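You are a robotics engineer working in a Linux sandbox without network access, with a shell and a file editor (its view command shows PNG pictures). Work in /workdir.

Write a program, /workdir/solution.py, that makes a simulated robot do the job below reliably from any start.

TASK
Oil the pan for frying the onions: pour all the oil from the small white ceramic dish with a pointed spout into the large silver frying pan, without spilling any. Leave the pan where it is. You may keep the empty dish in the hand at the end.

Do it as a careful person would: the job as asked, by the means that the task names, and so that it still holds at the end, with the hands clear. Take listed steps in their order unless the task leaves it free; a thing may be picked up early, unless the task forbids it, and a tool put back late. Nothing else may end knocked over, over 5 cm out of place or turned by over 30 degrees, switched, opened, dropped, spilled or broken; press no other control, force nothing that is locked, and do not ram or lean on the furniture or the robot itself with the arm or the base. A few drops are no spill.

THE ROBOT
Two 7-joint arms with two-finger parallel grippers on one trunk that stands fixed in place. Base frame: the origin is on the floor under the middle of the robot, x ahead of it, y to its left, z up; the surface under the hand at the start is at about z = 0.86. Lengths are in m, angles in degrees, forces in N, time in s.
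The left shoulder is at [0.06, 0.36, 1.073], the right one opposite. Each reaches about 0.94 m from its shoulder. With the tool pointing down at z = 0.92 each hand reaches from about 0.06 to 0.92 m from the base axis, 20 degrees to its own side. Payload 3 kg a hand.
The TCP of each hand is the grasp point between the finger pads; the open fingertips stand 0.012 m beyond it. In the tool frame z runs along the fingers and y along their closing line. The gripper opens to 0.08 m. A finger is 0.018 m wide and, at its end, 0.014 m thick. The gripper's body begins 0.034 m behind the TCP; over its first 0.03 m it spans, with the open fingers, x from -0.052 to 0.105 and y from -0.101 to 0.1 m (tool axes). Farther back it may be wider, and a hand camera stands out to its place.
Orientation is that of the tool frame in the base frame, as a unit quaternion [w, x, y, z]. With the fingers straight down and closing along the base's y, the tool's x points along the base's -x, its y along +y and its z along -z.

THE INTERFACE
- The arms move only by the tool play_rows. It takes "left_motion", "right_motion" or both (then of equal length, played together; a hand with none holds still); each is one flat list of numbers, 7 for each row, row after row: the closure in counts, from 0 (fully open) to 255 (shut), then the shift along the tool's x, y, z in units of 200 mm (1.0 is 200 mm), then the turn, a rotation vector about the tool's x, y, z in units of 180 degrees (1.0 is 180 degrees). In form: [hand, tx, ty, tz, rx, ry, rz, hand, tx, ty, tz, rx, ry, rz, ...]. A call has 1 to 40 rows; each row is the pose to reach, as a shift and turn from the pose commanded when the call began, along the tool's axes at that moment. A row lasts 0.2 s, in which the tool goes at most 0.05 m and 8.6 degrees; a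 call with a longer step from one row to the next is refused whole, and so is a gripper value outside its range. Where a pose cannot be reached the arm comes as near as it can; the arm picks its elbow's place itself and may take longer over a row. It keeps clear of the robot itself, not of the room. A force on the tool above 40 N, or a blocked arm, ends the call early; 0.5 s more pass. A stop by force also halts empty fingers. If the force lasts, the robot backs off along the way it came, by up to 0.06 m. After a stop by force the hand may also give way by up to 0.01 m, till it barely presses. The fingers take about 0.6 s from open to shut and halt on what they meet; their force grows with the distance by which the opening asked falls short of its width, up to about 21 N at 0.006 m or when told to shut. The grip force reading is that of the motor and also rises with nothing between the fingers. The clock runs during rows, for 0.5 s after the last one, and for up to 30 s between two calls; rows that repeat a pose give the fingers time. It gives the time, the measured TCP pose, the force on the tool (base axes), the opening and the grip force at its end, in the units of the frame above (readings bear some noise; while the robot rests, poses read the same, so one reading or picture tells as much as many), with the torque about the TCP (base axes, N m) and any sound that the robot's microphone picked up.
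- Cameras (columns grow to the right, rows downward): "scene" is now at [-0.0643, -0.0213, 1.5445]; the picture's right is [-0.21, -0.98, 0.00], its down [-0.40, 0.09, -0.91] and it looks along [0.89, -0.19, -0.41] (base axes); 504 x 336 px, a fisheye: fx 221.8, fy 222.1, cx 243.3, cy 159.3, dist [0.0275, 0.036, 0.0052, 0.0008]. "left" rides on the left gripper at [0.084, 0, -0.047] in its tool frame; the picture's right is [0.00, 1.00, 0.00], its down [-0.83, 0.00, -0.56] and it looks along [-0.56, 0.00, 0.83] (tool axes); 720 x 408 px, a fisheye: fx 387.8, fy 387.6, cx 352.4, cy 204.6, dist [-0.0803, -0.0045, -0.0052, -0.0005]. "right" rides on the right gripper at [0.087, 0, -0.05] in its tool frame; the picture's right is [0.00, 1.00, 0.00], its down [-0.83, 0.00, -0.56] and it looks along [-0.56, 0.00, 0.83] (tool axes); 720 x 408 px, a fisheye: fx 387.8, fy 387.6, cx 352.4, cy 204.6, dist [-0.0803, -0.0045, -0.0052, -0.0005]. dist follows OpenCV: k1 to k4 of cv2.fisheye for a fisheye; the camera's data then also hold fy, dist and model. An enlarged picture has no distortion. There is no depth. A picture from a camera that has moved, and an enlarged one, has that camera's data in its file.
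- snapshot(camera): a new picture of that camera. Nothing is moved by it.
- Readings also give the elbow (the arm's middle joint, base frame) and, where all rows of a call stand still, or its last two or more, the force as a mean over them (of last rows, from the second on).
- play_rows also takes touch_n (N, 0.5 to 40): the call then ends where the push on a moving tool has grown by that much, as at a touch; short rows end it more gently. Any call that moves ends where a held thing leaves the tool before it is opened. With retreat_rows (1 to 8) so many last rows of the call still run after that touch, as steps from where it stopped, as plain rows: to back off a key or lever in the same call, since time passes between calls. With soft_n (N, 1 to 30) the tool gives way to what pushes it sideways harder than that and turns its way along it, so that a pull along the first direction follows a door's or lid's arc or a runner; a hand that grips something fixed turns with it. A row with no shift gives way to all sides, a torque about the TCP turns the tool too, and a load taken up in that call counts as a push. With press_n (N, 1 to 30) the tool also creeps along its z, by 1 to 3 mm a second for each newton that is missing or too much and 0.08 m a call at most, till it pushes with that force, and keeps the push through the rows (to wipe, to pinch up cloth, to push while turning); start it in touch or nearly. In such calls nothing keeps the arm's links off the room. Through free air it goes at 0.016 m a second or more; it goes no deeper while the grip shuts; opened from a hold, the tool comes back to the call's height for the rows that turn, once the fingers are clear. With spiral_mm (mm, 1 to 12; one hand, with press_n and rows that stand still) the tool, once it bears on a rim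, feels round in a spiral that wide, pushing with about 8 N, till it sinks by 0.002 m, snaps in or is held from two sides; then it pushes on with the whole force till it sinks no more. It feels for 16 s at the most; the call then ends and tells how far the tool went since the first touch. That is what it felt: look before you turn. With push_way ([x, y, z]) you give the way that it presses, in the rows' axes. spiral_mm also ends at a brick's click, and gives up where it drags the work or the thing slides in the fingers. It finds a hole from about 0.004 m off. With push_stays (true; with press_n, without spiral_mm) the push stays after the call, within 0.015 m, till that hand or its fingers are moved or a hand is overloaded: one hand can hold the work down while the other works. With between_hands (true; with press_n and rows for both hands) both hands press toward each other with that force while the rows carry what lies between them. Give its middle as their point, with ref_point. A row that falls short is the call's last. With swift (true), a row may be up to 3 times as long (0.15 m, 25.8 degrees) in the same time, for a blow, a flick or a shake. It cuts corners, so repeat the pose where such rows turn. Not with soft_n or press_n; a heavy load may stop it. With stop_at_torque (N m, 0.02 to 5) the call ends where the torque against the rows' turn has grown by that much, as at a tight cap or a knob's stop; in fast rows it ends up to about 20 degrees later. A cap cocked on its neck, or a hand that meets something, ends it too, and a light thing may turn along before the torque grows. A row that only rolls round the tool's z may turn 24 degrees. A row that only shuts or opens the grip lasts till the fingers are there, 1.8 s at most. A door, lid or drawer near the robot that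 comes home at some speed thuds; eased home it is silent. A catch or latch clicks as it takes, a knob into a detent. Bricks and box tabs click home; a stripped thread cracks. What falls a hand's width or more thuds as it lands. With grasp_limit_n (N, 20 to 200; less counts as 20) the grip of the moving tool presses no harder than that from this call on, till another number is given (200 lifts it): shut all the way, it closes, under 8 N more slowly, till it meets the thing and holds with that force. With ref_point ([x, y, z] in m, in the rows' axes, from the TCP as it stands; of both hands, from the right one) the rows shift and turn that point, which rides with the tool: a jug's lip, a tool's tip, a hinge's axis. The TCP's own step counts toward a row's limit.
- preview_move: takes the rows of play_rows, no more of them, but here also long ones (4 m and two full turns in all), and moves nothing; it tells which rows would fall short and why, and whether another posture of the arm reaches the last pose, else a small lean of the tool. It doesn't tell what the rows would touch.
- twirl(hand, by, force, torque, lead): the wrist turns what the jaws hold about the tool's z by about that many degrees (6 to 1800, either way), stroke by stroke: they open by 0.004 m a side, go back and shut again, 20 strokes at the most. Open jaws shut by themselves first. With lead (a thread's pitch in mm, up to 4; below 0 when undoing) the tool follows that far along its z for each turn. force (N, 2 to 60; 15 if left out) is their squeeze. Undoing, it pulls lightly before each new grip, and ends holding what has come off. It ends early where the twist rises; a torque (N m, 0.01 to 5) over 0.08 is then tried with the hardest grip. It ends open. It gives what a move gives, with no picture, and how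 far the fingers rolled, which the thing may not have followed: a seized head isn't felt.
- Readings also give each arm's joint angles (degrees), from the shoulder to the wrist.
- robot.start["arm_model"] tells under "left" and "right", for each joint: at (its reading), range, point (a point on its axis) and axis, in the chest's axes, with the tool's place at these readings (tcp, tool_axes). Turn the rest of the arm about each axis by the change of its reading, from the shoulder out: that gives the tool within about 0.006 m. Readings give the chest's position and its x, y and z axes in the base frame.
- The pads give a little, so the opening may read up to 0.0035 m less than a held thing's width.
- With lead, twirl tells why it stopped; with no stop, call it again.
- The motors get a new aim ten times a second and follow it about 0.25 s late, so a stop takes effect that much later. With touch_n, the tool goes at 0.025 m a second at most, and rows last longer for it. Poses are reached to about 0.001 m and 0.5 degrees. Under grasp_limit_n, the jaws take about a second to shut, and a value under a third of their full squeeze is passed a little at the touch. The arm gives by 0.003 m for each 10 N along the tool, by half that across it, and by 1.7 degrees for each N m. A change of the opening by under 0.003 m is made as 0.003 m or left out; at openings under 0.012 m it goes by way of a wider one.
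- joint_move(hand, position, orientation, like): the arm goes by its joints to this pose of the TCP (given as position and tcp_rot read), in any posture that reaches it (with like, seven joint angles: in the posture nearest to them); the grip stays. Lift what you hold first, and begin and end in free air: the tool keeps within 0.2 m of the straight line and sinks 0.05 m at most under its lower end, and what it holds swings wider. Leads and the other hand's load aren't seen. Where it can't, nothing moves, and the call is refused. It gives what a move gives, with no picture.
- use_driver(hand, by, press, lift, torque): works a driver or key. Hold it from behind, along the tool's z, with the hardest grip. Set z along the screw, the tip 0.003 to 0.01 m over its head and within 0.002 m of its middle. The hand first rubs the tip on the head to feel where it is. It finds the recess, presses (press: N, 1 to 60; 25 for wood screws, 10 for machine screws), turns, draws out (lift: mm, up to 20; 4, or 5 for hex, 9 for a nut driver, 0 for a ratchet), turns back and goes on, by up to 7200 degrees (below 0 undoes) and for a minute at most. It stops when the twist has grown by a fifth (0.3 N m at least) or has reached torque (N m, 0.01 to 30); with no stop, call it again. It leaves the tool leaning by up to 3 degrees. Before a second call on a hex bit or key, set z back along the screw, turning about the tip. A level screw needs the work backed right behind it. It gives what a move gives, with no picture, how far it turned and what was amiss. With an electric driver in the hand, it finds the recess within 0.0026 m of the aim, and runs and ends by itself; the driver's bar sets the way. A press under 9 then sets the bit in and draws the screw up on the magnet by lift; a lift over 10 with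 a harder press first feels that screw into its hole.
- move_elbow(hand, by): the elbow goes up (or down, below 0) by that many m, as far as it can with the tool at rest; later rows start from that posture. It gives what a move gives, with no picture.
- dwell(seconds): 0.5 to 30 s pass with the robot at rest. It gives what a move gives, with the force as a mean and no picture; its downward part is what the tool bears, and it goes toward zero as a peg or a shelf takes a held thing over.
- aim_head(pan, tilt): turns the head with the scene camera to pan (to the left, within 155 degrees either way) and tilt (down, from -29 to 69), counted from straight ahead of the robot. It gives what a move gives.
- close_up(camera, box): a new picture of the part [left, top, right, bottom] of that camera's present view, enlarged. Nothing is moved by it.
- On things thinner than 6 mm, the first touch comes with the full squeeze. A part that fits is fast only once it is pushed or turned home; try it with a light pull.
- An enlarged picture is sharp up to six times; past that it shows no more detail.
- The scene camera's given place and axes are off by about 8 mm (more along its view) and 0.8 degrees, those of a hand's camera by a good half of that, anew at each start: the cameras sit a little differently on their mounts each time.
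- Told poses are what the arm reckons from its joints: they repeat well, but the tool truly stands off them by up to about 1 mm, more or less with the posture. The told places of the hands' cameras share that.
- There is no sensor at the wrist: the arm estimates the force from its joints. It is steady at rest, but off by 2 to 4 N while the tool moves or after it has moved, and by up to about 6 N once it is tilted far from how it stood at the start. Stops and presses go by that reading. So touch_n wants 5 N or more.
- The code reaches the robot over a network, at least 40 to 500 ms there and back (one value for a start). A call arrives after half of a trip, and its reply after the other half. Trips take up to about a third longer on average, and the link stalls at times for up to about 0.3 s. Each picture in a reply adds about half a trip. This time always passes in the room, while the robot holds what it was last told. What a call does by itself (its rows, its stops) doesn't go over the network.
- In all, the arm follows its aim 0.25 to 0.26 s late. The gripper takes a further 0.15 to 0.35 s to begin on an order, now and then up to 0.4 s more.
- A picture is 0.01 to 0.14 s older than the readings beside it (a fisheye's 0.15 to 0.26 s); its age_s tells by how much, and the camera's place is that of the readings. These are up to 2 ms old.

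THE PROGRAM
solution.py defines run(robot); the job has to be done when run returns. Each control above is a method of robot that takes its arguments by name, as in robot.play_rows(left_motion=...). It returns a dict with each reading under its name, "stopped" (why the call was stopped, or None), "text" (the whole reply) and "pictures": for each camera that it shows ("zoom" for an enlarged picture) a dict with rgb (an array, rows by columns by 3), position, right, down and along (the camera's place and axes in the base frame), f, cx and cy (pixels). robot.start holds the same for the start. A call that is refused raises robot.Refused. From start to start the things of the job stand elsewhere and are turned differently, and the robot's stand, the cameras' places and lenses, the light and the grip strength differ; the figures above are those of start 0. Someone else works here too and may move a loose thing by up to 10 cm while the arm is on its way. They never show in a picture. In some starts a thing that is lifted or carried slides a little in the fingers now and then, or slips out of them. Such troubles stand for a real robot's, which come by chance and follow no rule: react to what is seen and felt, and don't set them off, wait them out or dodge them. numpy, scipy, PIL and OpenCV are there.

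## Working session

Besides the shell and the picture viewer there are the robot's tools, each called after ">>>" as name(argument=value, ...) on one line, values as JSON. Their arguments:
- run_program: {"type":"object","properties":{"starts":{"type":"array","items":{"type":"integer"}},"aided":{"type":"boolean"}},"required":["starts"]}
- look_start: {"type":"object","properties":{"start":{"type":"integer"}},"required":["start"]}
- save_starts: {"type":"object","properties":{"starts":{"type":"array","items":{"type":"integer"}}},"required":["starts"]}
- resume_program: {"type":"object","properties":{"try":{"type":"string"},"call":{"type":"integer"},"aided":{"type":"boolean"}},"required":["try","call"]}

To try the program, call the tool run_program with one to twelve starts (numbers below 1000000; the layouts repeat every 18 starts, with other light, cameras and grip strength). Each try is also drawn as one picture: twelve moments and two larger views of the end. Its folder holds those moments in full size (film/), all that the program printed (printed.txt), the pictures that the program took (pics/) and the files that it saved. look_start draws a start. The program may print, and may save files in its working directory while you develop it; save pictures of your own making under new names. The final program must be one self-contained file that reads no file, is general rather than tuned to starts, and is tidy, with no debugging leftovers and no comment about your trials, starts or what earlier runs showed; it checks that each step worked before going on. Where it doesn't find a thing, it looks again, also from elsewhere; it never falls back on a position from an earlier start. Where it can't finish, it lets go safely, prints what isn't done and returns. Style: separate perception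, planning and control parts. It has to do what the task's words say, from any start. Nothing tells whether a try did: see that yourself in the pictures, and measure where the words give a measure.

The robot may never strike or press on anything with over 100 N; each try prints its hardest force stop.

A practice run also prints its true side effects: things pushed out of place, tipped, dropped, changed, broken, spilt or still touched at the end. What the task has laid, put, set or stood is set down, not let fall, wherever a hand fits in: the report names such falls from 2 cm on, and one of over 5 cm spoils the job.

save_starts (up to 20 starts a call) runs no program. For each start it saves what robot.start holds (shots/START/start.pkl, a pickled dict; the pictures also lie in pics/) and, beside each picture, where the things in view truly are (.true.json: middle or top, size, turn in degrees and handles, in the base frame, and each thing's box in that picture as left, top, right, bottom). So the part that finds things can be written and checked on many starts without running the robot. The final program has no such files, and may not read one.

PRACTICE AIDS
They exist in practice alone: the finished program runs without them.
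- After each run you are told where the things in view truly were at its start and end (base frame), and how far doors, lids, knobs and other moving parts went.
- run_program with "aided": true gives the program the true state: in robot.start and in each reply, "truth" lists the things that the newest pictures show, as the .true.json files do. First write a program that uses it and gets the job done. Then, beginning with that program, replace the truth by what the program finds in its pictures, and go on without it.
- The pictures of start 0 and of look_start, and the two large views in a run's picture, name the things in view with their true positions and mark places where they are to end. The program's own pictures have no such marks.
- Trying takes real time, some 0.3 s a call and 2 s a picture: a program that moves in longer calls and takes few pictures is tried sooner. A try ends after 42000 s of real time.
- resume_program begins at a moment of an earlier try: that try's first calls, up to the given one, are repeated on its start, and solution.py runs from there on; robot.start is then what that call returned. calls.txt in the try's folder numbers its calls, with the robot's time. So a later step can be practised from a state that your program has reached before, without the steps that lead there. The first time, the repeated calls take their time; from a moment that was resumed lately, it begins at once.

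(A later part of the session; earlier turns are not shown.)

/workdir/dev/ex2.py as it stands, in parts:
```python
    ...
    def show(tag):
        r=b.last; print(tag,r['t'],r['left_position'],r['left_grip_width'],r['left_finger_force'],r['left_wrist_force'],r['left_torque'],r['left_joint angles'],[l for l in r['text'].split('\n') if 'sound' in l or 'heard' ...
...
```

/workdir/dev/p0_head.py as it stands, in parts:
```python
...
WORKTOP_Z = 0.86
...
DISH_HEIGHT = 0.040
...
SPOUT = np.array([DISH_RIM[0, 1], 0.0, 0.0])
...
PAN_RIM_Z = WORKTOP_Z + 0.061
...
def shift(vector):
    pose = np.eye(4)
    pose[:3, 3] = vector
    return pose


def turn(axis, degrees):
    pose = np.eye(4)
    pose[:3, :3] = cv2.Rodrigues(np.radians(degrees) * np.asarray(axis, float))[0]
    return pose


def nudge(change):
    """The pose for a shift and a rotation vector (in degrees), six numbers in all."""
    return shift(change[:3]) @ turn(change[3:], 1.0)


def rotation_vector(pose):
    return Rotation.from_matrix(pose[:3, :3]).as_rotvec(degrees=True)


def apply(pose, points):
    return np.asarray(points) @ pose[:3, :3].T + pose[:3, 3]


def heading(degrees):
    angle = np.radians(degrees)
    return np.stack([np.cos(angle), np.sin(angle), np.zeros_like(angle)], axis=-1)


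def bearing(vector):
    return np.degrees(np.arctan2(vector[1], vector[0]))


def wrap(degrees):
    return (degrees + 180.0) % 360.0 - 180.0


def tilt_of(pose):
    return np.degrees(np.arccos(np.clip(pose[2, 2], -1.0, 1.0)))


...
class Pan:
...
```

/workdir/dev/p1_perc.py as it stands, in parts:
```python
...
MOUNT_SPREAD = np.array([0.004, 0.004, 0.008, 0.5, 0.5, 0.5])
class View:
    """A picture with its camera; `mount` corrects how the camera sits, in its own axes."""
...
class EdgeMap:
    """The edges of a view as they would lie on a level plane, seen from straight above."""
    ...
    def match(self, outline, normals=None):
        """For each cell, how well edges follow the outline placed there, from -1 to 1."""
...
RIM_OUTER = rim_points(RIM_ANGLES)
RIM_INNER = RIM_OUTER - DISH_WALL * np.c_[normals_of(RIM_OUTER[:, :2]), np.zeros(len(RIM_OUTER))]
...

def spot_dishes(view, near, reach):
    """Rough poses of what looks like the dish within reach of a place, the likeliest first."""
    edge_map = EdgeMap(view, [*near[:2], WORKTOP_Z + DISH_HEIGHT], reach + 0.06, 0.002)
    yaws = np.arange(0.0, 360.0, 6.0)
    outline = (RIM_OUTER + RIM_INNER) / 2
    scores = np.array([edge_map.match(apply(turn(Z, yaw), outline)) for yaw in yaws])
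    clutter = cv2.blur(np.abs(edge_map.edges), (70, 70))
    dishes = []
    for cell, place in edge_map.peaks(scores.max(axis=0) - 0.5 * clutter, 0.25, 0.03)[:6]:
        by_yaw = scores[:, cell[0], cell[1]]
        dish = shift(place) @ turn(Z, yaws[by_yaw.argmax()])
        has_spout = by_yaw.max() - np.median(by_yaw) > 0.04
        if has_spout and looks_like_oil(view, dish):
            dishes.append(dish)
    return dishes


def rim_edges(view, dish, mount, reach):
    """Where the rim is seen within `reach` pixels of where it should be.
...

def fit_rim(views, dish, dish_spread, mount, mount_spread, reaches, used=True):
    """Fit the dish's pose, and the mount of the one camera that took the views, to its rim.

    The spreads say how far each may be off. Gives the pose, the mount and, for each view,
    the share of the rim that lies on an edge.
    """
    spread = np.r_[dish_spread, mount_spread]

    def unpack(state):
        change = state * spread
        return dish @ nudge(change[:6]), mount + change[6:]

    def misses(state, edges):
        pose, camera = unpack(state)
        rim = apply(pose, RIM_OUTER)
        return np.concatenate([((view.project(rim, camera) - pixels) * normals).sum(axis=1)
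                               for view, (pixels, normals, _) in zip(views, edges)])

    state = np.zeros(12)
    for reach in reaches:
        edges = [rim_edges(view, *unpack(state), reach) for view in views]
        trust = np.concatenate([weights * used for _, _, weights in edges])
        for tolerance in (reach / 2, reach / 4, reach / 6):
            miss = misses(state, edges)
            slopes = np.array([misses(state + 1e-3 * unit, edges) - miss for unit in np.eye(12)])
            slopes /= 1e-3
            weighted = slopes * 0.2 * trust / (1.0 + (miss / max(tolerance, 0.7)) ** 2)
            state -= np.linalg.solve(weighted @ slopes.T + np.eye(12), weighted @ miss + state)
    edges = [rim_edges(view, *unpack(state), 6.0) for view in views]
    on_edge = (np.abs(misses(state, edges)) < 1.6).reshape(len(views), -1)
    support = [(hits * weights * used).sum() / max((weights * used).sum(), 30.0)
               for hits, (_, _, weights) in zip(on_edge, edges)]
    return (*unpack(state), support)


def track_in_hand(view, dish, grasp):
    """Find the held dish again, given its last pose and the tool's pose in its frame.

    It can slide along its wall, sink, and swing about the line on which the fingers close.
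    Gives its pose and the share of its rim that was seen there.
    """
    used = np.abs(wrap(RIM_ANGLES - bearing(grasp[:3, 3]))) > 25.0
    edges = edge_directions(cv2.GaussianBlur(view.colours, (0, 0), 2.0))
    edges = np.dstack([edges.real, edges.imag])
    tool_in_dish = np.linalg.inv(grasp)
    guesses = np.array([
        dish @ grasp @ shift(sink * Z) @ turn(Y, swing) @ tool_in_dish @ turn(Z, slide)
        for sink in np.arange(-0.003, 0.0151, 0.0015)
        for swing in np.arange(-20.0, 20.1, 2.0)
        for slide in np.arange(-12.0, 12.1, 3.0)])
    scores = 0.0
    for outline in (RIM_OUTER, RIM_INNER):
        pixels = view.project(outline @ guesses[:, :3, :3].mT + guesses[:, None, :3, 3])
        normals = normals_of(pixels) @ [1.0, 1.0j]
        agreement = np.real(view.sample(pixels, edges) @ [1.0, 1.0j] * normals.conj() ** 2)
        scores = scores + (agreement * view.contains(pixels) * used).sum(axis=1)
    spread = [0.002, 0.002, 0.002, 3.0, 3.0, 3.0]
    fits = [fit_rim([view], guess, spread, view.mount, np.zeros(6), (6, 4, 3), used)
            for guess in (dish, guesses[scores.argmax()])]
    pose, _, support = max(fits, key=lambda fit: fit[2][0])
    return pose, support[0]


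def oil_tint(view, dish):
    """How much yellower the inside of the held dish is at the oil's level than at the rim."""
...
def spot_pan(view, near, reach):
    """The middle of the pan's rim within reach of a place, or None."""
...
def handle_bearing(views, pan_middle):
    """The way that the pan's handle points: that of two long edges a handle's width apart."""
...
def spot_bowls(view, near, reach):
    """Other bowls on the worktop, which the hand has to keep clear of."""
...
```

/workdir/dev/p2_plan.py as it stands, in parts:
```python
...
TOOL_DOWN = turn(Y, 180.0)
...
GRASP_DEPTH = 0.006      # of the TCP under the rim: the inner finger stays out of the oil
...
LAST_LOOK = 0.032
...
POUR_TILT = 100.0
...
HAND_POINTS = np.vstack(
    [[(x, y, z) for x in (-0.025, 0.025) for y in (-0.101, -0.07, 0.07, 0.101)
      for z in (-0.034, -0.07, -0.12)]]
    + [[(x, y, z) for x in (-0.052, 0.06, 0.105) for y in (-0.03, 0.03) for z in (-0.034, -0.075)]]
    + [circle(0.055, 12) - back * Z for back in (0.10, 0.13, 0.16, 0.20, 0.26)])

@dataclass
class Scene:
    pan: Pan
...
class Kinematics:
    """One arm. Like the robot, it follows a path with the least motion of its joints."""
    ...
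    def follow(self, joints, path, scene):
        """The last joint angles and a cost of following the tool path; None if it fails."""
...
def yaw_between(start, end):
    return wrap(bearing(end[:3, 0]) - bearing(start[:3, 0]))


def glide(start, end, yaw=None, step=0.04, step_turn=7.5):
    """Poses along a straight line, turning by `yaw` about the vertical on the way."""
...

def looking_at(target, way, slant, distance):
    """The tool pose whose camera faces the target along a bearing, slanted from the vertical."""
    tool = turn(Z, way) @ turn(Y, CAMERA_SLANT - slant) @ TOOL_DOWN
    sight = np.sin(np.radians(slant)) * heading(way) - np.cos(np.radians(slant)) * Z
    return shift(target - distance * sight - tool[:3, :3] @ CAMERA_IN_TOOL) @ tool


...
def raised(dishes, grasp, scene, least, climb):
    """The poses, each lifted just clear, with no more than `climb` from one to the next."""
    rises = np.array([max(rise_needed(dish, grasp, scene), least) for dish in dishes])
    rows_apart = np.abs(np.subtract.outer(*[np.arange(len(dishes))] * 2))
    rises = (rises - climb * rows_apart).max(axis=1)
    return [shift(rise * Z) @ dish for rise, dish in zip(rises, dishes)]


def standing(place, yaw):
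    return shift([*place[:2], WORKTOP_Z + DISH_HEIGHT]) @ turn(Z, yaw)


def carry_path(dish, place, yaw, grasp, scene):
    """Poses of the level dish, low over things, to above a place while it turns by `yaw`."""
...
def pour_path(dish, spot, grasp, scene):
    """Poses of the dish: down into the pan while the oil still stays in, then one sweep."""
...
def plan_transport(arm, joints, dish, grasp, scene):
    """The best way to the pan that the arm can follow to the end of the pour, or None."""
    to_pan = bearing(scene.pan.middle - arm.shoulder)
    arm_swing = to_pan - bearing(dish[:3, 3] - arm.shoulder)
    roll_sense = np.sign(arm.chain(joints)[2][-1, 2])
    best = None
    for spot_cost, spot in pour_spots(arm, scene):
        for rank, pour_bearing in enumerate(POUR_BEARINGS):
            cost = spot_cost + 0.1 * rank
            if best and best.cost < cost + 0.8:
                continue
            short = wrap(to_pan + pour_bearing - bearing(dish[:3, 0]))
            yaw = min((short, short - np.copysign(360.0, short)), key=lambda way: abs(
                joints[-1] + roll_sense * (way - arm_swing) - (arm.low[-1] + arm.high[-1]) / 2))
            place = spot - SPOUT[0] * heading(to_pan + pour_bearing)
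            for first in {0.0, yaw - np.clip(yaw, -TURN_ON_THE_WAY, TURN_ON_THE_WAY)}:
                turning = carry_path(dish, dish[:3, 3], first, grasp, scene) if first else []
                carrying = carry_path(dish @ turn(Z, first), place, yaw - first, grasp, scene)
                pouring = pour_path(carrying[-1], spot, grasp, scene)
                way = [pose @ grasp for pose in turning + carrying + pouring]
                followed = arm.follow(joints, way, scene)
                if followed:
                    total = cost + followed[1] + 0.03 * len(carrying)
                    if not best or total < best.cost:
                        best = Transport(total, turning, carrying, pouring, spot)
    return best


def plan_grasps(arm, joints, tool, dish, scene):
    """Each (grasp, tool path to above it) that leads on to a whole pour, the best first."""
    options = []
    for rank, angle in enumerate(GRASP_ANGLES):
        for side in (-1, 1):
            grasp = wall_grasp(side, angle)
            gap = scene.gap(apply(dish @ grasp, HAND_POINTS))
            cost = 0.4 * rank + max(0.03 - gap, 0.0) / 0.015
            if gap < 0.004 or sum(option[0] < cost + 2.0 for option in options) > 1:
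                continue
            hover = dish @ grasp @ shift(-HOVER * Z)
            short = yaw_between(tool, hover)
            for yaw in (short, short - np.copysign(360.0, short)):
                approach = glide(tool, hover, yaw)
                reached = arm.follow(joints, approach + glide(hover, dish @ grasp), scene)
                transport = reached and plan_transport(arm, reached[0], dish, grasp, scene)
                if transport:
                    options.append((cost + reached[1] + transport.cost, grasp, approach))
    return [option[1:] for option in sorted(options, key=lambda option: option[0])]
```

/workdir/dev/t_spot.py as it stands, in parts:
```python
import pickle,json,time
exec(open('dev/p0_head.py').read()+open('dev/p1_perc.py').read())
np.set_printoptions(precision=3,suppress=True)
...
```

```bash
cd /workdir; python3 - <<'E'
s=open('dev/p1_perc.py').read()
s=s.replace('''def spot_dishes(view, near, reach):
    """Rough poses of what looks like the dish within reach of a place, the likeliest first."""
    edge_map = EdgeMap(view, [*near[:2], WORKTOP_Z + DISH_HEIGHT], reach + 0.06, 0.002)
    yaws = np.arange(0.0, 360.0, 6.0)
    outline = (RIM_OUTER + RIM_INNER) / 2
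    scores = np.array([edge_map.match(apply(turn(Z, yaw), outline)) for yaw in yaws])
''','''def spot_dishes(view, near, reach, scales=(1.0,)):
    """Rough poses of what looks like the dish within reach of a place, the likeliest first."""
    edge_map = EdgeMap(view, [*near[:2], WORKTOP_Z + DISH_HEIGHT], reach + 0.06, 0.002)
    yaws = np.arange(0.0, 360.0, 6.0)
    outline = (RIM_OUTER + RIM_INNER) / 2
    scores = np.array([np.max([edge_map.match(apply(turn(Z, yaw), scale * outline))
                               for scale in scales], axis=0) for yaw in yaws])
''')
s=s.replace('''def fit_rim(views, dish, dish_spread, mount, mount_spread, reaches, used=True):
    """Fit the dish's pose, and the mount of the one camera that took the views, to its rim.

    The spreads say how far each may be off. Gives the pose, the mount and, for each view,
    the share of the rim that lies on an edge.
    """
    spread = np.r_[dish_spread, mount_spread]
''','''def fit_rim(views, guesses, dish_spread, reaches, mount_spread=np.zeros(6), used=True):
    """Fit the dish's pose, and the mount of the one camera that took the views, to its rim.

    Each view has its own first guess; the spreads say how far pose and mount may be off.
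    Gives the pose, the mount and, for each view, the share of the rim that lies on an edge.
    """
    dish, mount = guesses[-1], views[-1].mount
    spread = np.r_[dish_spread, mount_spread]
''')
s=s.replace('''    for reach in reaches:
        edges = [rim_edges(view, *unpack(state), reach) for view in views]
        trust = np.concatenate([weights * used for _, _, weights in edges])
        for tolerance in (reach / 2, reach / 4, reach / 6):
''','''    edges = [rim_edges(view, guess, view.mount, reaches[0]) for view, guess in zip(views, guesses)]
    for reach, next_reach in zip(reaches, (*reaches[1:], 6.0)):
        trust = np.concatenate([weights * used for _, _, weights in edges])
        for tolerance in (2 * reach, reach / 2, reach / 4, reach / 6):
''')
s=s.replace('''    edges = [rim_edges(view, *unpack(state), 6.0) for view in views]
''','''        edges = [rim_edges(view, *unpack(state), next_reach) for view in views]
''')
s=s.replace('''    fits = [fit_rim([view], guess, spread, view.mount, np.zeros(6), (6, 4, 3), used)''','''    fits = [fit_rim([view], [guess], spread, (6, 4, 3), used=used)''')
s=s.replace('''def track_in_hand(''','''def measure_dish(views, guesses):
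    """The standing dish's pose and the camera's mount, from views that face different ways."""
    spread = [0.01, 0.01, 0.01, 0.01, 0.01, 6.0]
    guesses = [fit_rim([view], [guess], spread, (6, 4))[0] for view, guess in zip(views, guesses)]
    guesses[-1][2, 3] = WORKTOP_Z + DISH_HEIGHT
    spread[2] = 0.002
    dish, mount, support = fit_rim(views, guesses, spread, (6, 4, 3), MOUNT_SPREAD)
    return dish, mount, min(support)


def check_dish(view, dish):
    """The standing dish's pose, found again close to the last one, and how well it is seen."""
    spread = [0.003, 0.003, 0.0005, 0.01, 0.01, 3.0]
    dish, _, support = fit_rim([view], [dish], spread, (8, 5, 3))
    return dish, support[0]


def track_in_hand(''')
open('dev/p1_perc.py','w').write(s)
E
cat > dev/p3_ctrl.py <<'E'
# ----------------------------------------------------------------------------------------
# Control
# ----------------------------------------------------------------------------------------

HAND, WATCHER = "left", "right"
AJAR, SHUT = 160, 255                # closures: 0.03 m open, and fully shut
WALL_OPENING = (0.0015, 0.008)       # what the gripper reads with the dish's wall in it
WELL_SEEN = 0.5                      # the share of the rim that has to lie on edges
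WATCHER_REST = shift([0.38, -0.45, 1.18]) @ TOOL_DOWN
HEAD_AIMS = ((0.0, 40.0), (-25.0, 40.0), (25.0, 40.0))
SEARCH_PLACES = ((0.0, 0.0), (0.0, -0.22), (0.0, 0.22), (0.12, 0.0))  # from before the shoulder
ATTEMPTS = 6
DRAIN_ROWS = 14


class Halt(Exception):
    """The job can't go on; the message says why."""


class Again(Exception):
    """The dish stands free again, or has moved, and has to be found and taken anew."""


class Body:
    """The robot's controls, in terms of poses, with its newest readings."""

    def __init__(self, robot):
        self.robot = robot
        self.readings = robot.start
        self.closures = {HAND: 0, WATCHER: 0}

    def tool(self, hand):
        w, x, y, z = self.readings[f"{hand}_tcp_rot"]
        pose = shift(self.readings[f"{hand}_position"])
        pose[:3, :3] = Rotation.from_quat([x, y, z, w]).as_matrix()
        return pose

    def joints(self, hand):
        return np.array(self.readings[f"{hand}_joint angles"])

    def opening(self, hand):
        return self.readings[f"{hand}_grip_width"]

    def view(self, camera, mount=None):
        return View(self.robot.snapshot(camera=camera)["pictures"][camera], mount)

    def rows(self, hand, path):
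        back = np.linalg.inv(self.tool(hand))
        steps = [back @ pose for pose in path]
        return [float(number) for step in steps for number in
                (self.closures[hand], *step[:3, 3] / 0.2, *rotation_vector(step) / 180.0)]

    def play(self, hand, path, closure=None, **options):
        """Follow the tool poses, a row each; tells whether the tool came to the last one."""
        if closure is not None:
            self.closures[hand] = closure
        path = short_steps(self.tool(hand), path)
        for first in range(0, len(path), 40):
            part = path[first:first + 40]
            self.readings = self.robot.play_rows(
                **{f"{hand}_motion": self.rows(hand, part)}, **options)
            distance, angle = difference(self.tool(hand), part[-1])
            if self.readings["stopped"] or distance > 0.004 or angle > 2.0:
                return False
        return True

    def go(self, hand, pose, closure=None, step=0.04, **options):
        return self.play(hand, glide(self.tool(hand), pose, step=step), closure, **options)

    def grip(self, hand, closure):
        self.play(hand, [self.tool(hand)] * 4, closure)


class Job:
    def __init__(self, robot):
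        self.body = Body(robot)
        self.arm = Kinematics(robot.start, HAND)
        self.scene = None
        self.mount = np.zeros(6)  # of the working hand's camera
        self.grasp = None         # the tool's pose in the dish's frame, while it is held
        self.home = None          # where the dish stood
        self.pan_seen = None      # where the watching camera last saw the pan
        self.poured = False

    def do(self):
        self.find_pan()
        for _ in range(ATTEMPTS):
            try:
                self.pick(self.find_dish())
                self.pour(self.bring())
                return
            except Again as reason:
                print(f"Starting again: {reason}.")
                self.withdraw()
        raise Halt("the dish could not be taken and kept in the hand")

    # Finding things

    def find_pan(self):
        body = self.body
        if not body.go(WATCHER, WATCHER_REST):
            raise Halt("the right arm could not make way")
        for pan, tilt in HEAD_AIMS:
            body.readings = body.robot.aim_head(pan=pan, tilt=tilt)
            overview = body.view("scene")
            middle = spot_pan(overview, 0.6 * heading(pan), 0.45)
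            if middle is None:
                middle = spot_pan(body.view(WATCHER), 0.6 * heading(pan), 0.45)
            if middle is None:
                continue
            body.go(WATCHER, looking_at(middle, 92.0, 57.0, 0.55))
            side_view = body.view(WATCHER)
            self.pan_seen = spot_pan(side_view, middle, 0.15)
            if self.pan_seen is not None:
                agree = np.linalg.norm(self.pan_seen - middle) < 0.04
                middle = (middle + self.pan_seen) / 2 if agree else self.pan_seen
                views = [overview, side_view] if agree else [side_view]
                self.scene = Scene(Pan(middle, handle_bearing(views, middle)))
                return
        raise Halt("the pan was not found")

    def pan_has_moved(self):
        """Look at the pan again, and follow it if someone has shifted it."""
        for camera in (WATCHER, "scene", HAND):
            view = self.body.view(camera, self.mount if camera == HAND else None)
            seen = spot_pan(view, self.scene.pan.middle, 0.16)
            if seen is None:
                continue
            before = self.pan_seen if camera == WATCHER else self.scene.pan.middle
            change = seen - before
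            if np.linalg.norm(change) < (0.012 if camera == WATCHER else 0.03):
                return False
            self.pan_seen = self.pan_seen + change
            middle = self.scene.pan.middle + change
            self.scene.pan = Pan(middle, handle_bearing([view, self.body.view("scene")], middle))
            return True
        raise Halt("the pan is no longer to be seen")

    def find_dish(self):
        ahead = np.array([self.arm.shoulder[0] + 0.47, self.arm.shoulder[1], WORKTOP_Z])
        for offset in SEARCH_PLACES[:1] + SEARCH_PLACES * 2:
            place = ahead + [*offset, 0.0]
            self.aim_camera(looking_at(place, 0.0, 15.0, 0.42))
            survey = self.body.view(HAND, self.mount)
            for guess in spot_dishes(survey, place, 0.33)[:2]:
                dish = self.look_closely(survey, guess)
                if dish is not None:
                    self.scene.bowls = [
                        bowl for bowl in spot_bowls(survey, dish[:3, 3], 0.35)
                        if np.linalg.norm((bowl.middle - dish[:3, 3])[:2]) > bowl.radius + 0.02]
                    return dish
        raise Halt("the dish with oil was not found standing on the worktop")

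    def aim_camera(self, pose):
        """Take the empty hand to a viewpoint, turning the way that unwinds its wrist."""
        path = plan_move(self.arm, self.body.joints(HAND), self.body.tool(HAND), pose, self.scene)
        if path:
            self.body.play(HAND, path, 0)

    def look_closely(self, survey, guess):
        """The dish's exact pose, or None if it isn't the dish or moves meanwhile."""
        views, guesses = [survey], [guess]
        for way, distance in ((50.0, 0.24), (-50.0, 0.19)):
            self.aim_camera(looking_at(guess[:3, 3], way, 28.0, distance))
            views.append(self.body.view(HAND, self.mount))
            found = spot_dishes(views[-1], guess[:3, 3], 0.03, (0.94, 1.0, 1.06))
            if not found or difference(found[0], guess)[0] > 0.03:
                return None
            guesses.append(found[0])
        dish, mount, support = measure_dish(views, guesses)
        if support < WELL_SEEN or np.any(np.abs(mount) > 4 * MOUNT_SPREAD):
            return None
        self.mount = mount
        return dish

    # Taking the dish

    def pick(self, dish):
        body = self.body
        options = plan_grasps(self.arm, body.joints(HAND), body.tool(HAND), dish, self.scene)
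        if not options:
            raise Halt("the hand has no way to take the dish and pour from it")
        grasp, approach = options[0]
        if not body.play(HAND, approach, AJAR):
            raise Again("the hand did not get over the dish")
        for back in (LAST_LOOK, 0.0):
            dish = self.confirm(dish)
            if not body.go(HAND, dish @ grasp @ shift(-back * Z), step=0.015):
                raise Again("the fingers did not get round the dish's wall")
        dish = self.confirm(dish)
        body.grip(HAND, SHUT)
        if not WALL_OPENING[0] < body.opening(HAND) < WALL_OPENING[1]:
            raise Again("the fingers did not close on the dish's wall")
        self.home = dish
        self.grasp = np.linalg.inv(dish) @ body.tool(HAND)

    def confirm(self, dish):
        seen, support = check_dish(self.body.view(HAND, self.mount), dish)
        if support < WELL_SEEN or difference(seen, dish)[0] > 0.005:
            raise Again("the dish is no longer where it was")
        return seen

    # Holding the dish

    def held(self):
        return self.body.tool(HAND) @ np.linalg.inv(self.grasp)

    def move_dish(self, poses):
        """Lead the held dish through the poses, and see how it sits in the fingers then."""
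        arrived = self.body.play(HAND, [pose @ self.grasp for pose in poses])
        if self.body.opening(HAND) < WALL_OPENING[0]:
            self.grasp = None
            raise Again("the dish slipped out of the fingers")
        view = self.body.view(HAND, self.mount)
        dish, support = track_in_hand(view, self.held(), self.grasp)
        distance, angle = difference(dish, self.held())
        if support > WELL_SEEN and (distance > 0.002 or angle > 2.5):
            self.grasp = np.linalg.inv(dish) @ self.body.tool(HAND)
        return arrived, view

    def carry(self, poses):
        arrived, view = self.move_dish(glide(self.held(), poses[0], step=0.012) + poses[1:])
        if not arrived:
            raise Halt("the arm was stopped with the dish in its hand")
        return view

    def plan(self):
        transport = plan_transport(
            self.arm, self.body.joints(HAND), self.held(), self.grasp, self.scene)
        if transport is None:
            raise Halt("the arm has no way to pour into the pan")
        return transport

    def bring(self):
        """Take the dish over the pan; gives the spot to pour on."""
        self.pan_has_moved()
        transport = self.plan()
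        self.carry(transport.turning or transport.carrying[:1])
        if self.grasp[2, 3] > -GRASP_DEPTH + 0.005:
            self.set_down()
            raise Again("the dish slid in the fingers and was set down for a better grip")
        for _ in range(ATTEMPTS):
            transport = self.plan()
            self.carry(transport.turning + transport.carrying)
            if not self.pan_has_moved():
                return transport.spot
        raise Halt("the pan does not stay in place")

    def pour(self, spot):
        full = oil_tint(self.body.view(HAND, self.mount), self.held())
        for _ in range(3):
            path = pour_path(self.held(), spot, self.grasp, self.scene)
            self.move_dish(path + path[-1:] * DRAIN_ROWS)
            drained = tilt_of(self.held()) > POUR_TILT - 8.0
            if drained:
                break
        _, view = self.move_dish(righting_path(self.held(), self.grasp, self.scene))
        empty = oil_tint(view, self.held())
        print("tint", full, empty)
        if not drained:
            raise Halt("the dish could not be tipped far enough, so oil may be left in it")
        self.poured = True

    # Letting go

    def set_down(self):
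        """Stand the held dish where it was taken from, and open the fingers."""
        body = self.body
        if tilt_of(self.held()) > 20.0:
            self.move_dish(righting_path(self.held(), self.grasp, self.scene))
        self.carry(plan_return(self.arm, body.joints(HAND), self.held(), self.home, self.grasp,
                               self.scene))
        place = standing(self.home[:3, 3], bearing(self.held()[:3, 0]))
        body.go(HAND, place @ self.grasp, step=0.005, touch_n=6.0)
        body.grip(HAND, AJAR)
        self.grasp = None

    def withdraw(self):
        """Open the empty hand and take it straight up, clear of everything."""
        body = self.body
        if body.closures[HAND] == SHUT:
            body.grip(HAND, AJAR)
        tool = body.tool(HAND)
        rise = WORKTOP_Z + 0.18 - apply(tool, np.vstack([HAND_POINTS, [0.0, 0.0, 0.0]]))[:, 2].min()
        if rise > 0.0:
            body.go(HAND, shift(rise * Z) @ tool, step=0.025)

    def let_go(self):
        if self.grasp is not None:
            self.set_down()
        self.withdraw()


def run(robot):
    job = Job(robot)
    try:
        job.do()
        print("Done: the oil is in the pan, and the empty dish is in the left hand.")
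    except (Halt, robot.Refused) as reason:
        print(f"Not done: the oil has not all been poured into the pan, because {reason}.")
        try:
            job.let_go()
        except (Halt, Again, robot.Refused) as trouble:
            print(f"The dish could not be put back: {trouble}.")
E
python3 - <<'E'
s=open('/workdir/dev/p0_head.py').read()
s=s.replace('''def apply(pose, points):''','''def difference(first, second):
    """The distance and the angle between two poses."""
    step = np.linalg.inv(first) @ second
    return np.linalg.norm(step[:3, 3]), np.linalg.norm(rotation_vector(step))


def apply(pose, points):''')
open('/workdir/dev/p0_head.py','w').write(s)
s=open('/workdir/dev/p2_plan.py').read()
s=s.replace('''def looking_at(''','''def short_steps(start, path):
    """The path with poses put in wherever a step is longer than one row may be."""
    poses = []
    for before, after in zip([start] + path, path):
        step = np.linalg.inv(before) @ after
        change = np.r_[step[:3, 3], rotation_vector(step)]
        count = int(max(np.linalg.norm(change[:3]) / 0.047, np.linalg.norm(change[3:]) / 8.3)) + 1
        poses += [before @ nudge(change * part / count) for part in range(1, count + 1)]
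    return poses


def both_ways(yaw):
    """The short and the long way round to the same bearing."""
    return wrap(yaw), wrap(yaw) - np.copysign(360.0, wrap(yaw))


def easiest(arm, joints, paths, scene, grasp=np.eye(4)):
    """Of several paths, the one that the arm follows best, or None if it follows none."""
    results = [(arm.follow(joints, [pose @ grasp for pose in path], scene), path) for path in paths]
    costs = [(followed[1], path) for followed, path in results if followed]
    return min(costs, key=lambda entry: entry[0])[1] if costs else None


def plan_move(arm, joints, tool, target, scene):
    paths = [glide(tool, target, yaw) for yaw in both_ways(yaw_between(tool, target))]
    return easiest(arm, joints, paths, scene)


def looking_at(''')
s=s.replace('''@dataclass
class Transport:''','''def righting_path(dish, grasp, scene):
    """Poses of the dish: up and level again, with its spout still over the same spot."""
    level = (shift([*apply(dish, SPOUT)[:2], PAN_RIM_Z + DISH_HEIGHT + 0.04])
             @ turn(Z, bearing(dish[:3, 1]) - 90.0) @ shift(-SPOUT))
    return raised(glide(dish, level, yaw=0.0), grasp, scene, 0.0, 0.015)


def plan_return(arm, joints, dish, home, grasp, scene):
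    """Poses that carry the dish back to above where it stood."""
    if np.linalg.norm((dish - home)[:2, 3]) < 0.02:
        return carry_path(dish, home[:3, 3], 0.0, grasp, scene)[-1:]
    paths = [carry_path(dish, home[:3, 3], yaw, grasp, scene)
             for yaw in both_ways(yaw_between(dish, home))]
    return easiest(arm, joints, paths, scene, grasp) or paths[0]


@dataclass
class Transport:''')
s=s.replace('''            short = wrap(to_pan + pour_bearing - bearing(dish[:3, 0]))
            yaw = min((short, short - np.copysign(360.0, short)), key=lambda way: abs(''','''            yaw = min(both_ways(to_pan + pour_bearing - bearing(dish[:3, 0])), key=lambda way: abs(''')
s=s.replace('''            short = yaw_between(tool, hover)
            for yaw in (short, short - np.copysign(360.0, short)):''','''            for yaw in both_ways(yaw_between(tool, hover)):''')
open('/workdir/dev/p2_plan.py','w').write(s)
E
cat > dev/dbg.py <<'E'


# ---- development wrapper ----
import pickle as _pk
np.set_printoptions(precision=3,suppress=True,linewidth=200)
_LOG=[]; _T={}
def _say(*a): print(*a,file=_F,flush=True)
class _Spy:
    def __init__(s,r): s.r=r; s.start=r.start; s.Refused=r.Refused; s.n=0
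    def __getattr__(s,name):
        def call(**kw):
            rep=getattr(s.r,name)(**kw); s.n+=1; _T['n']=s.n
            for t in rep.get('truth',[]) or []: _T[t['name']]=t
            if name=='play_rows':
                h='left' if 'left_motion' in kw else 'right'
                _say(f"#{s.n} t={rep['t']} {h} rows={len(kw[h+'_motion'])//7} p={rep[h+'_position']} w={rep[h+'_grip_width']} q={np.round(rep[h+'_joint angles']).astype(int)} {rep['stopped'] or ''}",[l for l in rep['text'].split('\n') if ':' not in l or 'sound' in l or 'heard' in l] or '')
            elif name=='preview_move': _say(rep)
            return rep
        return call
def _err(d):
    t=_T.get('oil dish')
    if not t: return ''
    c=apply(d,[0.005,0,-0.02]); return f"err {(c-t['centre'])*1e3} yaw {wrap(bearing(d[:,0])-t['yaw']):.0f} tilt {tilt_of(d):.0f}/{t['tilt']}"
def _wrap(name,show):
    f=globals()[name]
    def g(*a,**k):
        r=f(*a,**k); _say('   ',name,show(r,a))
        def strip(x): return ('view',x.picture,x.mount) if isinstance(x,View) else [strip(y) for y in x] if isinstance(x,list) else x
        if name in('measure_dish','check_dish','track_in_hand','oil_tint','spot_dishes','spot_pan','spot_bowls'): _LOG.append((name,_T.get('n'),[strip(x) for x in a],r if name!='spot_bowls' else None,dict(_T)))
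        return r
    globals()[name]=g
_wrap('measure_dish',lambda r,a:f"{r[0][:3,3]} {bearing(r[0][:,0]):.0f} sup {r[2]:.2f} mount {r[1][:3]*1e3} {r[1][3:]} {_err(r[0])}")
_wrap('check_dish',lambda r,a:f"sup {r[1]:.2f} moved {np.array(difference(r[0],a[1]))*[1e3,1]} {_err(r[0])}")
_wrap('track_in_hand',lambda r,a:f"sup {r[1]:.2f} moved {np.array(difference(r[0],a[1]))*[1e3,1]} depth {-(np.linalg.inv(r[0])@a[1]@a[2])[2,3]*1e3:.1f} tilt {tilt_of(r[0]):.0f} {_err(r[0])}")
_wrap('spot_dishes',lambda r,a:[(d[:2,3],round(bearing(d[:,0]))) for d in r])
_wrap('spot_pan',lambda r,a:r)
_wrap('handle_bearing',lambda r,a:r)
_wrap('oil_tint',lambda r,a:r)
_wrap('spot_bowls',lambda r,a:' '.join(f'{b.middle[:2]}/{b.radius:.3f}' for b in r))
_wrap('plan_grasps',lambda r,a:[round(bearing(o[0][:,3])) for o in r])
_run=run
def run(robot):
    global _F
    _F=open('dbg.txt','w')
    try: _run(_Spy(robot))
    finally: _pk.dump(_LOG,open('log.pkl','wb'))
E
cat > build.sh <<'E'
#!/bin/sh
cd /workdir
cat dev/p0_head.py dev/p1_perc.py dev/p2_plan.py dev/p3_ctrl.py > solution.py
[ "$1" = dbg ] && cat dev/dbg.py >> solution.py
python3 -m py_compile solution.py
E
chmod +x build.sh; ./build.sh dbg
```

```text
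(no output)
```

>>> run_program(starts=[1,7], aided=true)

```text
start 1: the program ran to its end; ended at 54 s after 29 calls; force stops 0; side effects: none; picture: runs/011_start1/film.png
truly, at the start (base frame, m): oil dish middle [0.454, 0.443, 0.88], turned -131.0 degrees; frying pan middle [0.589, -0.057, 0.905], turned 50.0 degrees; tablespoon middle [0.477, 0.216, 0.869], turned 31.0 degrees; onion bowl middle [0.685, 0.445, 0.895], turned -78.0 degrees; hood filter flap middle [0.634, -0.282, 1.551], turned to 0.2 degrees (shut 0.0, open 80.0)
truly, at the end (base frame, m): oil dish middle [0.563, -0.106, 0.98], turned -153.0 degrees; frying pan middle [0.589, -0.057, 0.905], turned 50.0 degrees; oven temperature knob middle [0.332, -0.057, 0.811], turned to 0.0 degrees (shut 0.0, open 250.0); oven mode knob middle [0.332, -0.172, 0.811], turned to 0.0 degrees (shut 0.0, open 120.0); tablespoon middle [0.477, 0.216, 0.869], turned 31.0 degrees; front left ring knob middle [0.332, -0.288, 0.811], turned to 270.0 degrees (shut 270.0, open 0.0); top narrow drawer middle [0.55, 0.181, 0.735], slid to 0.0 (shut 0.0, open 0.38); back left ring knob middle [0.332, -0.36, 0.811], turned to 270.0 degrees (shut 270.0, open 0.0); hood fan button middle [0.453, -0.5, 1.607], slid to -0.0 (shut 0.0, open 0.004); hood filter flap middle [0.634, -0.282, 1.551], turned to 0.2 degrees (shut 0.0, open 80.0); hood light button middle [0.453, -0.398, 1.607], slid to -0.0 (shut 0.0, open 0.004)
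truly, parts that move: hood filter flap turns from 0 (shut) to 80 (open) degrees: 0.2 at the start, 0.2 to 0.2 on the way, 0.2 at the end; back right ring knob turns from 270 (shut) to 0 (open) degrees: 270 at the start, 270 to 270 on the way, 270 at the end; front right ring knob turns from 270 (shut) to 0 (open) degrees: 270 at the start, 270 to 270 on the way, 270 at the end; back left ring knob turns from 270 (shut) to 0 (open) degrees: 270 at the start, 270 to 270 on the way, 270 at the end; front left ring knob turns from 270 (shut) to 0 (open) degrees: 270 at the start, 270 to 270 on the way, 270 at the end; hood fan button slides from 0 (shut) to 4 (open) mm: -0 at the start, -0 to -0 on the way, -0 at the end; hood light button slides from 0 (shut) to 4 (open) mm: -0 at the start, -0 to -0 on the way, -0 at the end; top narrow drawer slides from 0 (shut) to 380 (open) mm: 0 at the start, 0 to 0 on the way, 0 at the end
tint 0.08694577 0.07061026
Done: the oil is in the pan, and the empty dish is in the left hand.

start 7: the program ran to its end; ended at 60 s after 29 calls; force stops 0; side effects: none; picture: runs/011_start7/film.png
truly, at the start (base frame, m): oil dish middle [0.542, 0.411, 0.88], turned 66.0 degrees; frying pan middle [0.689, -0.157, 0.905], turned 50.0 degrees; onion bowl middle [0.785, 0.345, 0.895], turned -78.0 degrees; tablespoon middle [0.577, 0.116, 0.869], turned 31.0 degrees
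truly, at the end (base frame, m): oil dish middle [0.666, -0.217, 0.981], turned -147.0 degrees; frying pan middle [0.689, -0.157, 0.905], turned 50.0 degrees; oven temperature knob middle [0.432, -0.157, 0.811], turned to 0.0 degrees (shut 0.0, open 250.0); oven mode knob middle [0.432, -0.272, 0.811], turned to 0.0 degrees (shut 0.0, open 120.0); tablespoon middle [0.577, 0.116, 0.869], turned 31.0 degrees; front left ring knob middle [0.432, -0.388, 0.811], turned to 270.0 degrees (shut 270.0, open 0.0); top narrow drawer middle [0.65, 0.08, 0.735], slid to 0.0 (shut 0.0, open 0.38); back left ring knob middle [0.432, -0.46, 0.811], turned to 270.0 degrees (shut 270.0, open 0.0); hood fan button middle [0.553, -0.6, 1.607], slid to -0.0 (shut 0.0, open 0.004); hood light button middle [0.553, -0.498, 1.607], slid to -0.0 (shut 0.0, open 0.004); hood filter flap middle [0.734, -0.382, 1.551], turned to 0.2 degrees (shut 0.0, open 80.0); front right ring knob middle [0.432, -0.604, 0.811], turned to 270.0 degrees (shut 270.0, open 0.0)
truly, parts that move: back left ring knob turns from 270 (shut) to 0 (open) degrees: 270 at the start, 270 to 270 on the way, 270 at the end; front left ring knob turns from 270 (shut) to 0 (open) degrees: 270 at the start, 270 to 270 on the way, 270 at the end; back right ring knob turns from 270 (shut) to 0 (open) degrees: 270 at the start, 270 to 270 on the way, 270 at the end; front right ring knob turns from 270 (shut) to 0 (open) degrees: 270 at the start, 270 to 270 on the way, 270 at the end; oven mode knob turns from 0 (shut) to 120 (open) degrees: 0 at the start, 0 to 0 on the way, 0 at the end; hood fan button slides from 0 (shut) to 4 (open) mm: -0 at the start, -0 to -0 on the way, -0 at the end; hood light button slides from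 0 (shut) to 4 (open) mm: -0 at the start, -0 to -0 on the way, -0 at the end; hood filter flap turns from 0 (shut) to 80 (open) degrees: 0.2 at the start, 0.2 to 0.2 on the way, 0.2 at the end
tint 0.08380728 0.016671695
Done: the oil is in the pan, and the empty dish is in the left hand.
```

```bash
cd /workdir/runs; for d in $(ls -d 011_*); do echo == $d; cat $d/dbg.txt; done
```

```text
== 011_start1
#1 t=3.4 right rows=14 p=[0.3806, -0.4501, 1.1799] w=0.08 q=[ 18 -46 -24 140 -17  84   3]  
    spot_pan [ 0.536 -0.136  0.921]
#4 t=8.9 right rows=16 p=[0.5479, -0.5017, 1.2096] w=0.08 q=[ 70 -37 -73 104 -12  89 -90]  
    spot_pan [ 0.524 -0.148  0.921]
    handle_bearing 52.0
#6 t=11.2 left rows=6 p=[0.4848, 0.3592, 1.1941] w=0.08 q=[  1 -12  -1 111   0 100   0]  
    spot_dishes [(array([0.454, 0.452]), -126), (array([0.702, 0.158]), -36)]
#8 t=14.9 left rows=10 p=[0.4319, 0.4268, 1.0559] w=0.08 q=[-10 -26  -2 146   3  65  37]  
    spot_dishes [(array([0.454, 0.45 ]), -126)]
#10 t=19.6 left rows=17 p=[0.4471, 0.4603, 1.0118] w=0.08 q=[  3 -20 -15 148 -13  55 -54]  
    spot_dishes [(array([0.458, 0.446]), -132)]
    measure_dish [0.458 0.448 0.9  ] -131 sup 0.71 mount [-2.     0.079  3.333] [-0.078  0.028  0.123] err [0.304 1.003 0.255] yaw -0 tilt 0/0
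    spot_bowls [0.661 0.441]/0.060 [0.691 0.606]/0.084
    plan_grasps [-90, 90, -105]
#12 t=24.6 left rows=15 p=[0.4275, 0.4949, 0.9815] w=0.03 q=[  24  -26  -49  151   -7   51 -150]  
    check_dish sup 0.75 moved [1.099 0.289] err [-0.452  1.746  0.086] yaw -0 tilt 0/0
#14 t=26.9 left rows=7 p=[0.4273, 0.4816, 0.9253] w=0.03 q=[  30  -18  -55  155   -1   40 -155]  
    check_dish sup 0.76 moved [3.875 1.643] err [-1.798 -1.919 -0.285] yaw 2 tilt 0/0
#16 t=29.0 left rows=6 p=[0.4263, 0.4692, 0.8936] w=0.03 q=[  36  -12  -59  157    7   33 -158]  
    check_dish sup 0.77 moved [0.48 0.02] err [-1.573 -2.284 -0.074] yaw 1 tilt 0/0
#18 t=31.4 left rows=4 p=[0.4264, 0.4692, 0.8941] w=0.0043 q=[  36  -13  -59  157    7   33 -158]  
    spot_pan [ 0.524 -0.148  0.921]
#20 t=33.6 left rows=6 p=[0.4263, 0.4689, 0.9239] w=0.0043 q=[  29  -19  -53  157   -1   38 -152]  
    track_in_hand sup 0.43 moved [2.147 4.837] depth 6.6 tilt 1 err [ 0.563 -2.059  1.12 ] yaw 11 tilt 1/1
#22 t=40.5 left rows=28 p=[0.5561, -0.0798, 0.9735] w=0.0042 q=[  64   25  -28  105   32   50 -129]  
    track_in_hand sup 0.73 moved [ 0.991 11.602] depth 6.5 tilt 1 err [ 1.984 -2.1    0.003] yaw 18 tilt 1/1
    spot_pan [ 0.524 -0.148  0.921]
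    oil_tint 0.08694577
#26 t=48.9 left rows=34 p=[0.5007, -0.1193, 0.9856] w=0.0042 q=[116  68 -68  98 -29  63 -78]  
    track_in_hand sup 0.76 moved [1.81 1.97] depth 5.8 tilt 100 err [ 1.396 -0.594 -0.864] yaw -51 tilt 100/100
#28 t=53.4 left rows=17 p=[0.5484, -0.0727, 0.9938] w=0.0042 q=[  69   23  -34  105   34   54 -130]  
    track_in_hand sup 0.69 moved [1.131 1.803] depth 6.2 tilt 0 err [ 0.478 -2.212  0.097] yaw 16 tilt 0/1
    oil_tint 0.07061026
== 011_start7
#1 t=3.2 right rows=13 p=[0.3798, -0.4497, 1.1794] w=0.08 q=[ 12 -45 -20 140 -14  83  -1]  
    spot_pan [ 0.616 -0.236  0.921]
#4 t=8.8 right rows=16 p=[0.6292, -0.6011, 1.2104] w=0.08 q=[ 104  -36 -109   72  -11   99 -102]  
    spot_pan [ 0.624 -0.248  0.921]
    handle_bearing 51.0
#6 t=11.0 left rows=6 p=[0.4851, 0.36, 1.1937] w=0.08 q=[  4 -11  -4 111  -1 100   1]  
    spot_dishes [(array([0.538, 0.408]), 66), (array([0.692, 0.564]), -6), (array([0.69 , 0.152]), 138)]
#8 t=14.7 left rows=10 p=[0.517, 0.3822, 1.0562] w=0.08 q=[ -2 -12  -3 134   4  62  44]  
    spot_dishes [(array([0.538, 0.404]), 66)]
#10 t=19.3 left rows=17 p=[0.5312, 0.4166, 1.0119] w=0.08 q=[  3  -6  -8 134  -7  56 -51]  
    spot_dishes [(array([0.54 , 0.412]), 66)]
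    measure_dish [0.54  0.407 0.9  ] 65 sup 0.61 mount [0.765 2.647 3.371] [-0.093  0.024  0.008] err [ 0.445  0.449 -0.23 ] yaw -1 tilt 0/0
    spot_bowls [0.737 0.343]/0.056 [0.737 0.757]/0.076
    plan_grasps [-105, -120]
#12 t=28.0 left rows=17 p=[0.572, 0.3593, 0.9803] w=0.0298 q=[  3   2   1 130 -19  53  66]  
    check_dish sup 0.73 moved [1.991 0.617] err [ 0.547  2.456 -0.255] yaw -0 tilt 0/0
#14 t=30.3 left rows=7 p=[0.5715, 0.3774, 0.9248] w=0.0298 q=[  2   8  -1 132 -20  44  66]  
    check_dish sup 0.58 moved [3.512 1.369] err [ 1.067  5.881 -0.984] yaw 1 tilt 0/0
#16 t=32.4 left rows=6 p=[0.5704, 0.3891, 0.8932] w=0.0298 q=[  2  12  -2 133 -22  41  68]  
    check_dish sup 0.81 moved [0.632 0.631] err [ 1.311  6.195 -0.484] yaw 1 tilt 0/0
#18 t=34.5 left rows=4 p=[0.5706, 0.389, 0.8937] w=0.0042 q=[  2  12  -2 132 -22  41  69]  
    spot_pan [ 0.626 -0.248  0.921]
#20 t=37.3 left rows=6 p=[0.5707, 0.3895, 0.9239] w=0.0042 q=[  2   8  -2 132 -21  44  67]  
    track_in_hand sup 0.71 moved [ 2.135 11.759] depth 4.9 tilt 4 err [-0.816  2.389  0.199] yaw -4 tilt 4/4
#22 t=46.2 left rows=36 p=[0.6441, -0.179, 0.9708] w=0.0038 q=[  15   60   46   58  -24   68 -102]  
    track_in_hand sup 0.78 moved [3.782 9.924] depth 1.4 tilt 9 err [-2.491 -3.573 -1.259] yaw -6 tilt 9/8
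    spot_pan [ 0.626 -0.248  0.921]
    oil_tint 0.08380728
#26 t=55.0 left rows=36 p=[0.5923, -0.2126, 1.0062] w=0.0038 q=[  62   51    0   75 -100   86  -56]  
    track_in_hand sup 0.85 moved [1.309 3.772] depth 2.8 tilt 102 err [ 2.679 -1.084 -2.787] yaw 11 tilt 102/102
#28 t=59.5 left rows=17 p=[0.6549, -0.1812, 0.9983] w=0.0038 q=[  20   56   39   54  -24   69 -107]  
    track_in_hand sup 0.86 moved [0.424 3.581] depth 2.6 tilt 0 err [-2.672 -3.631 -0.236] yaw -7 tilt 0/0
    oil_tint 0.016671695
```

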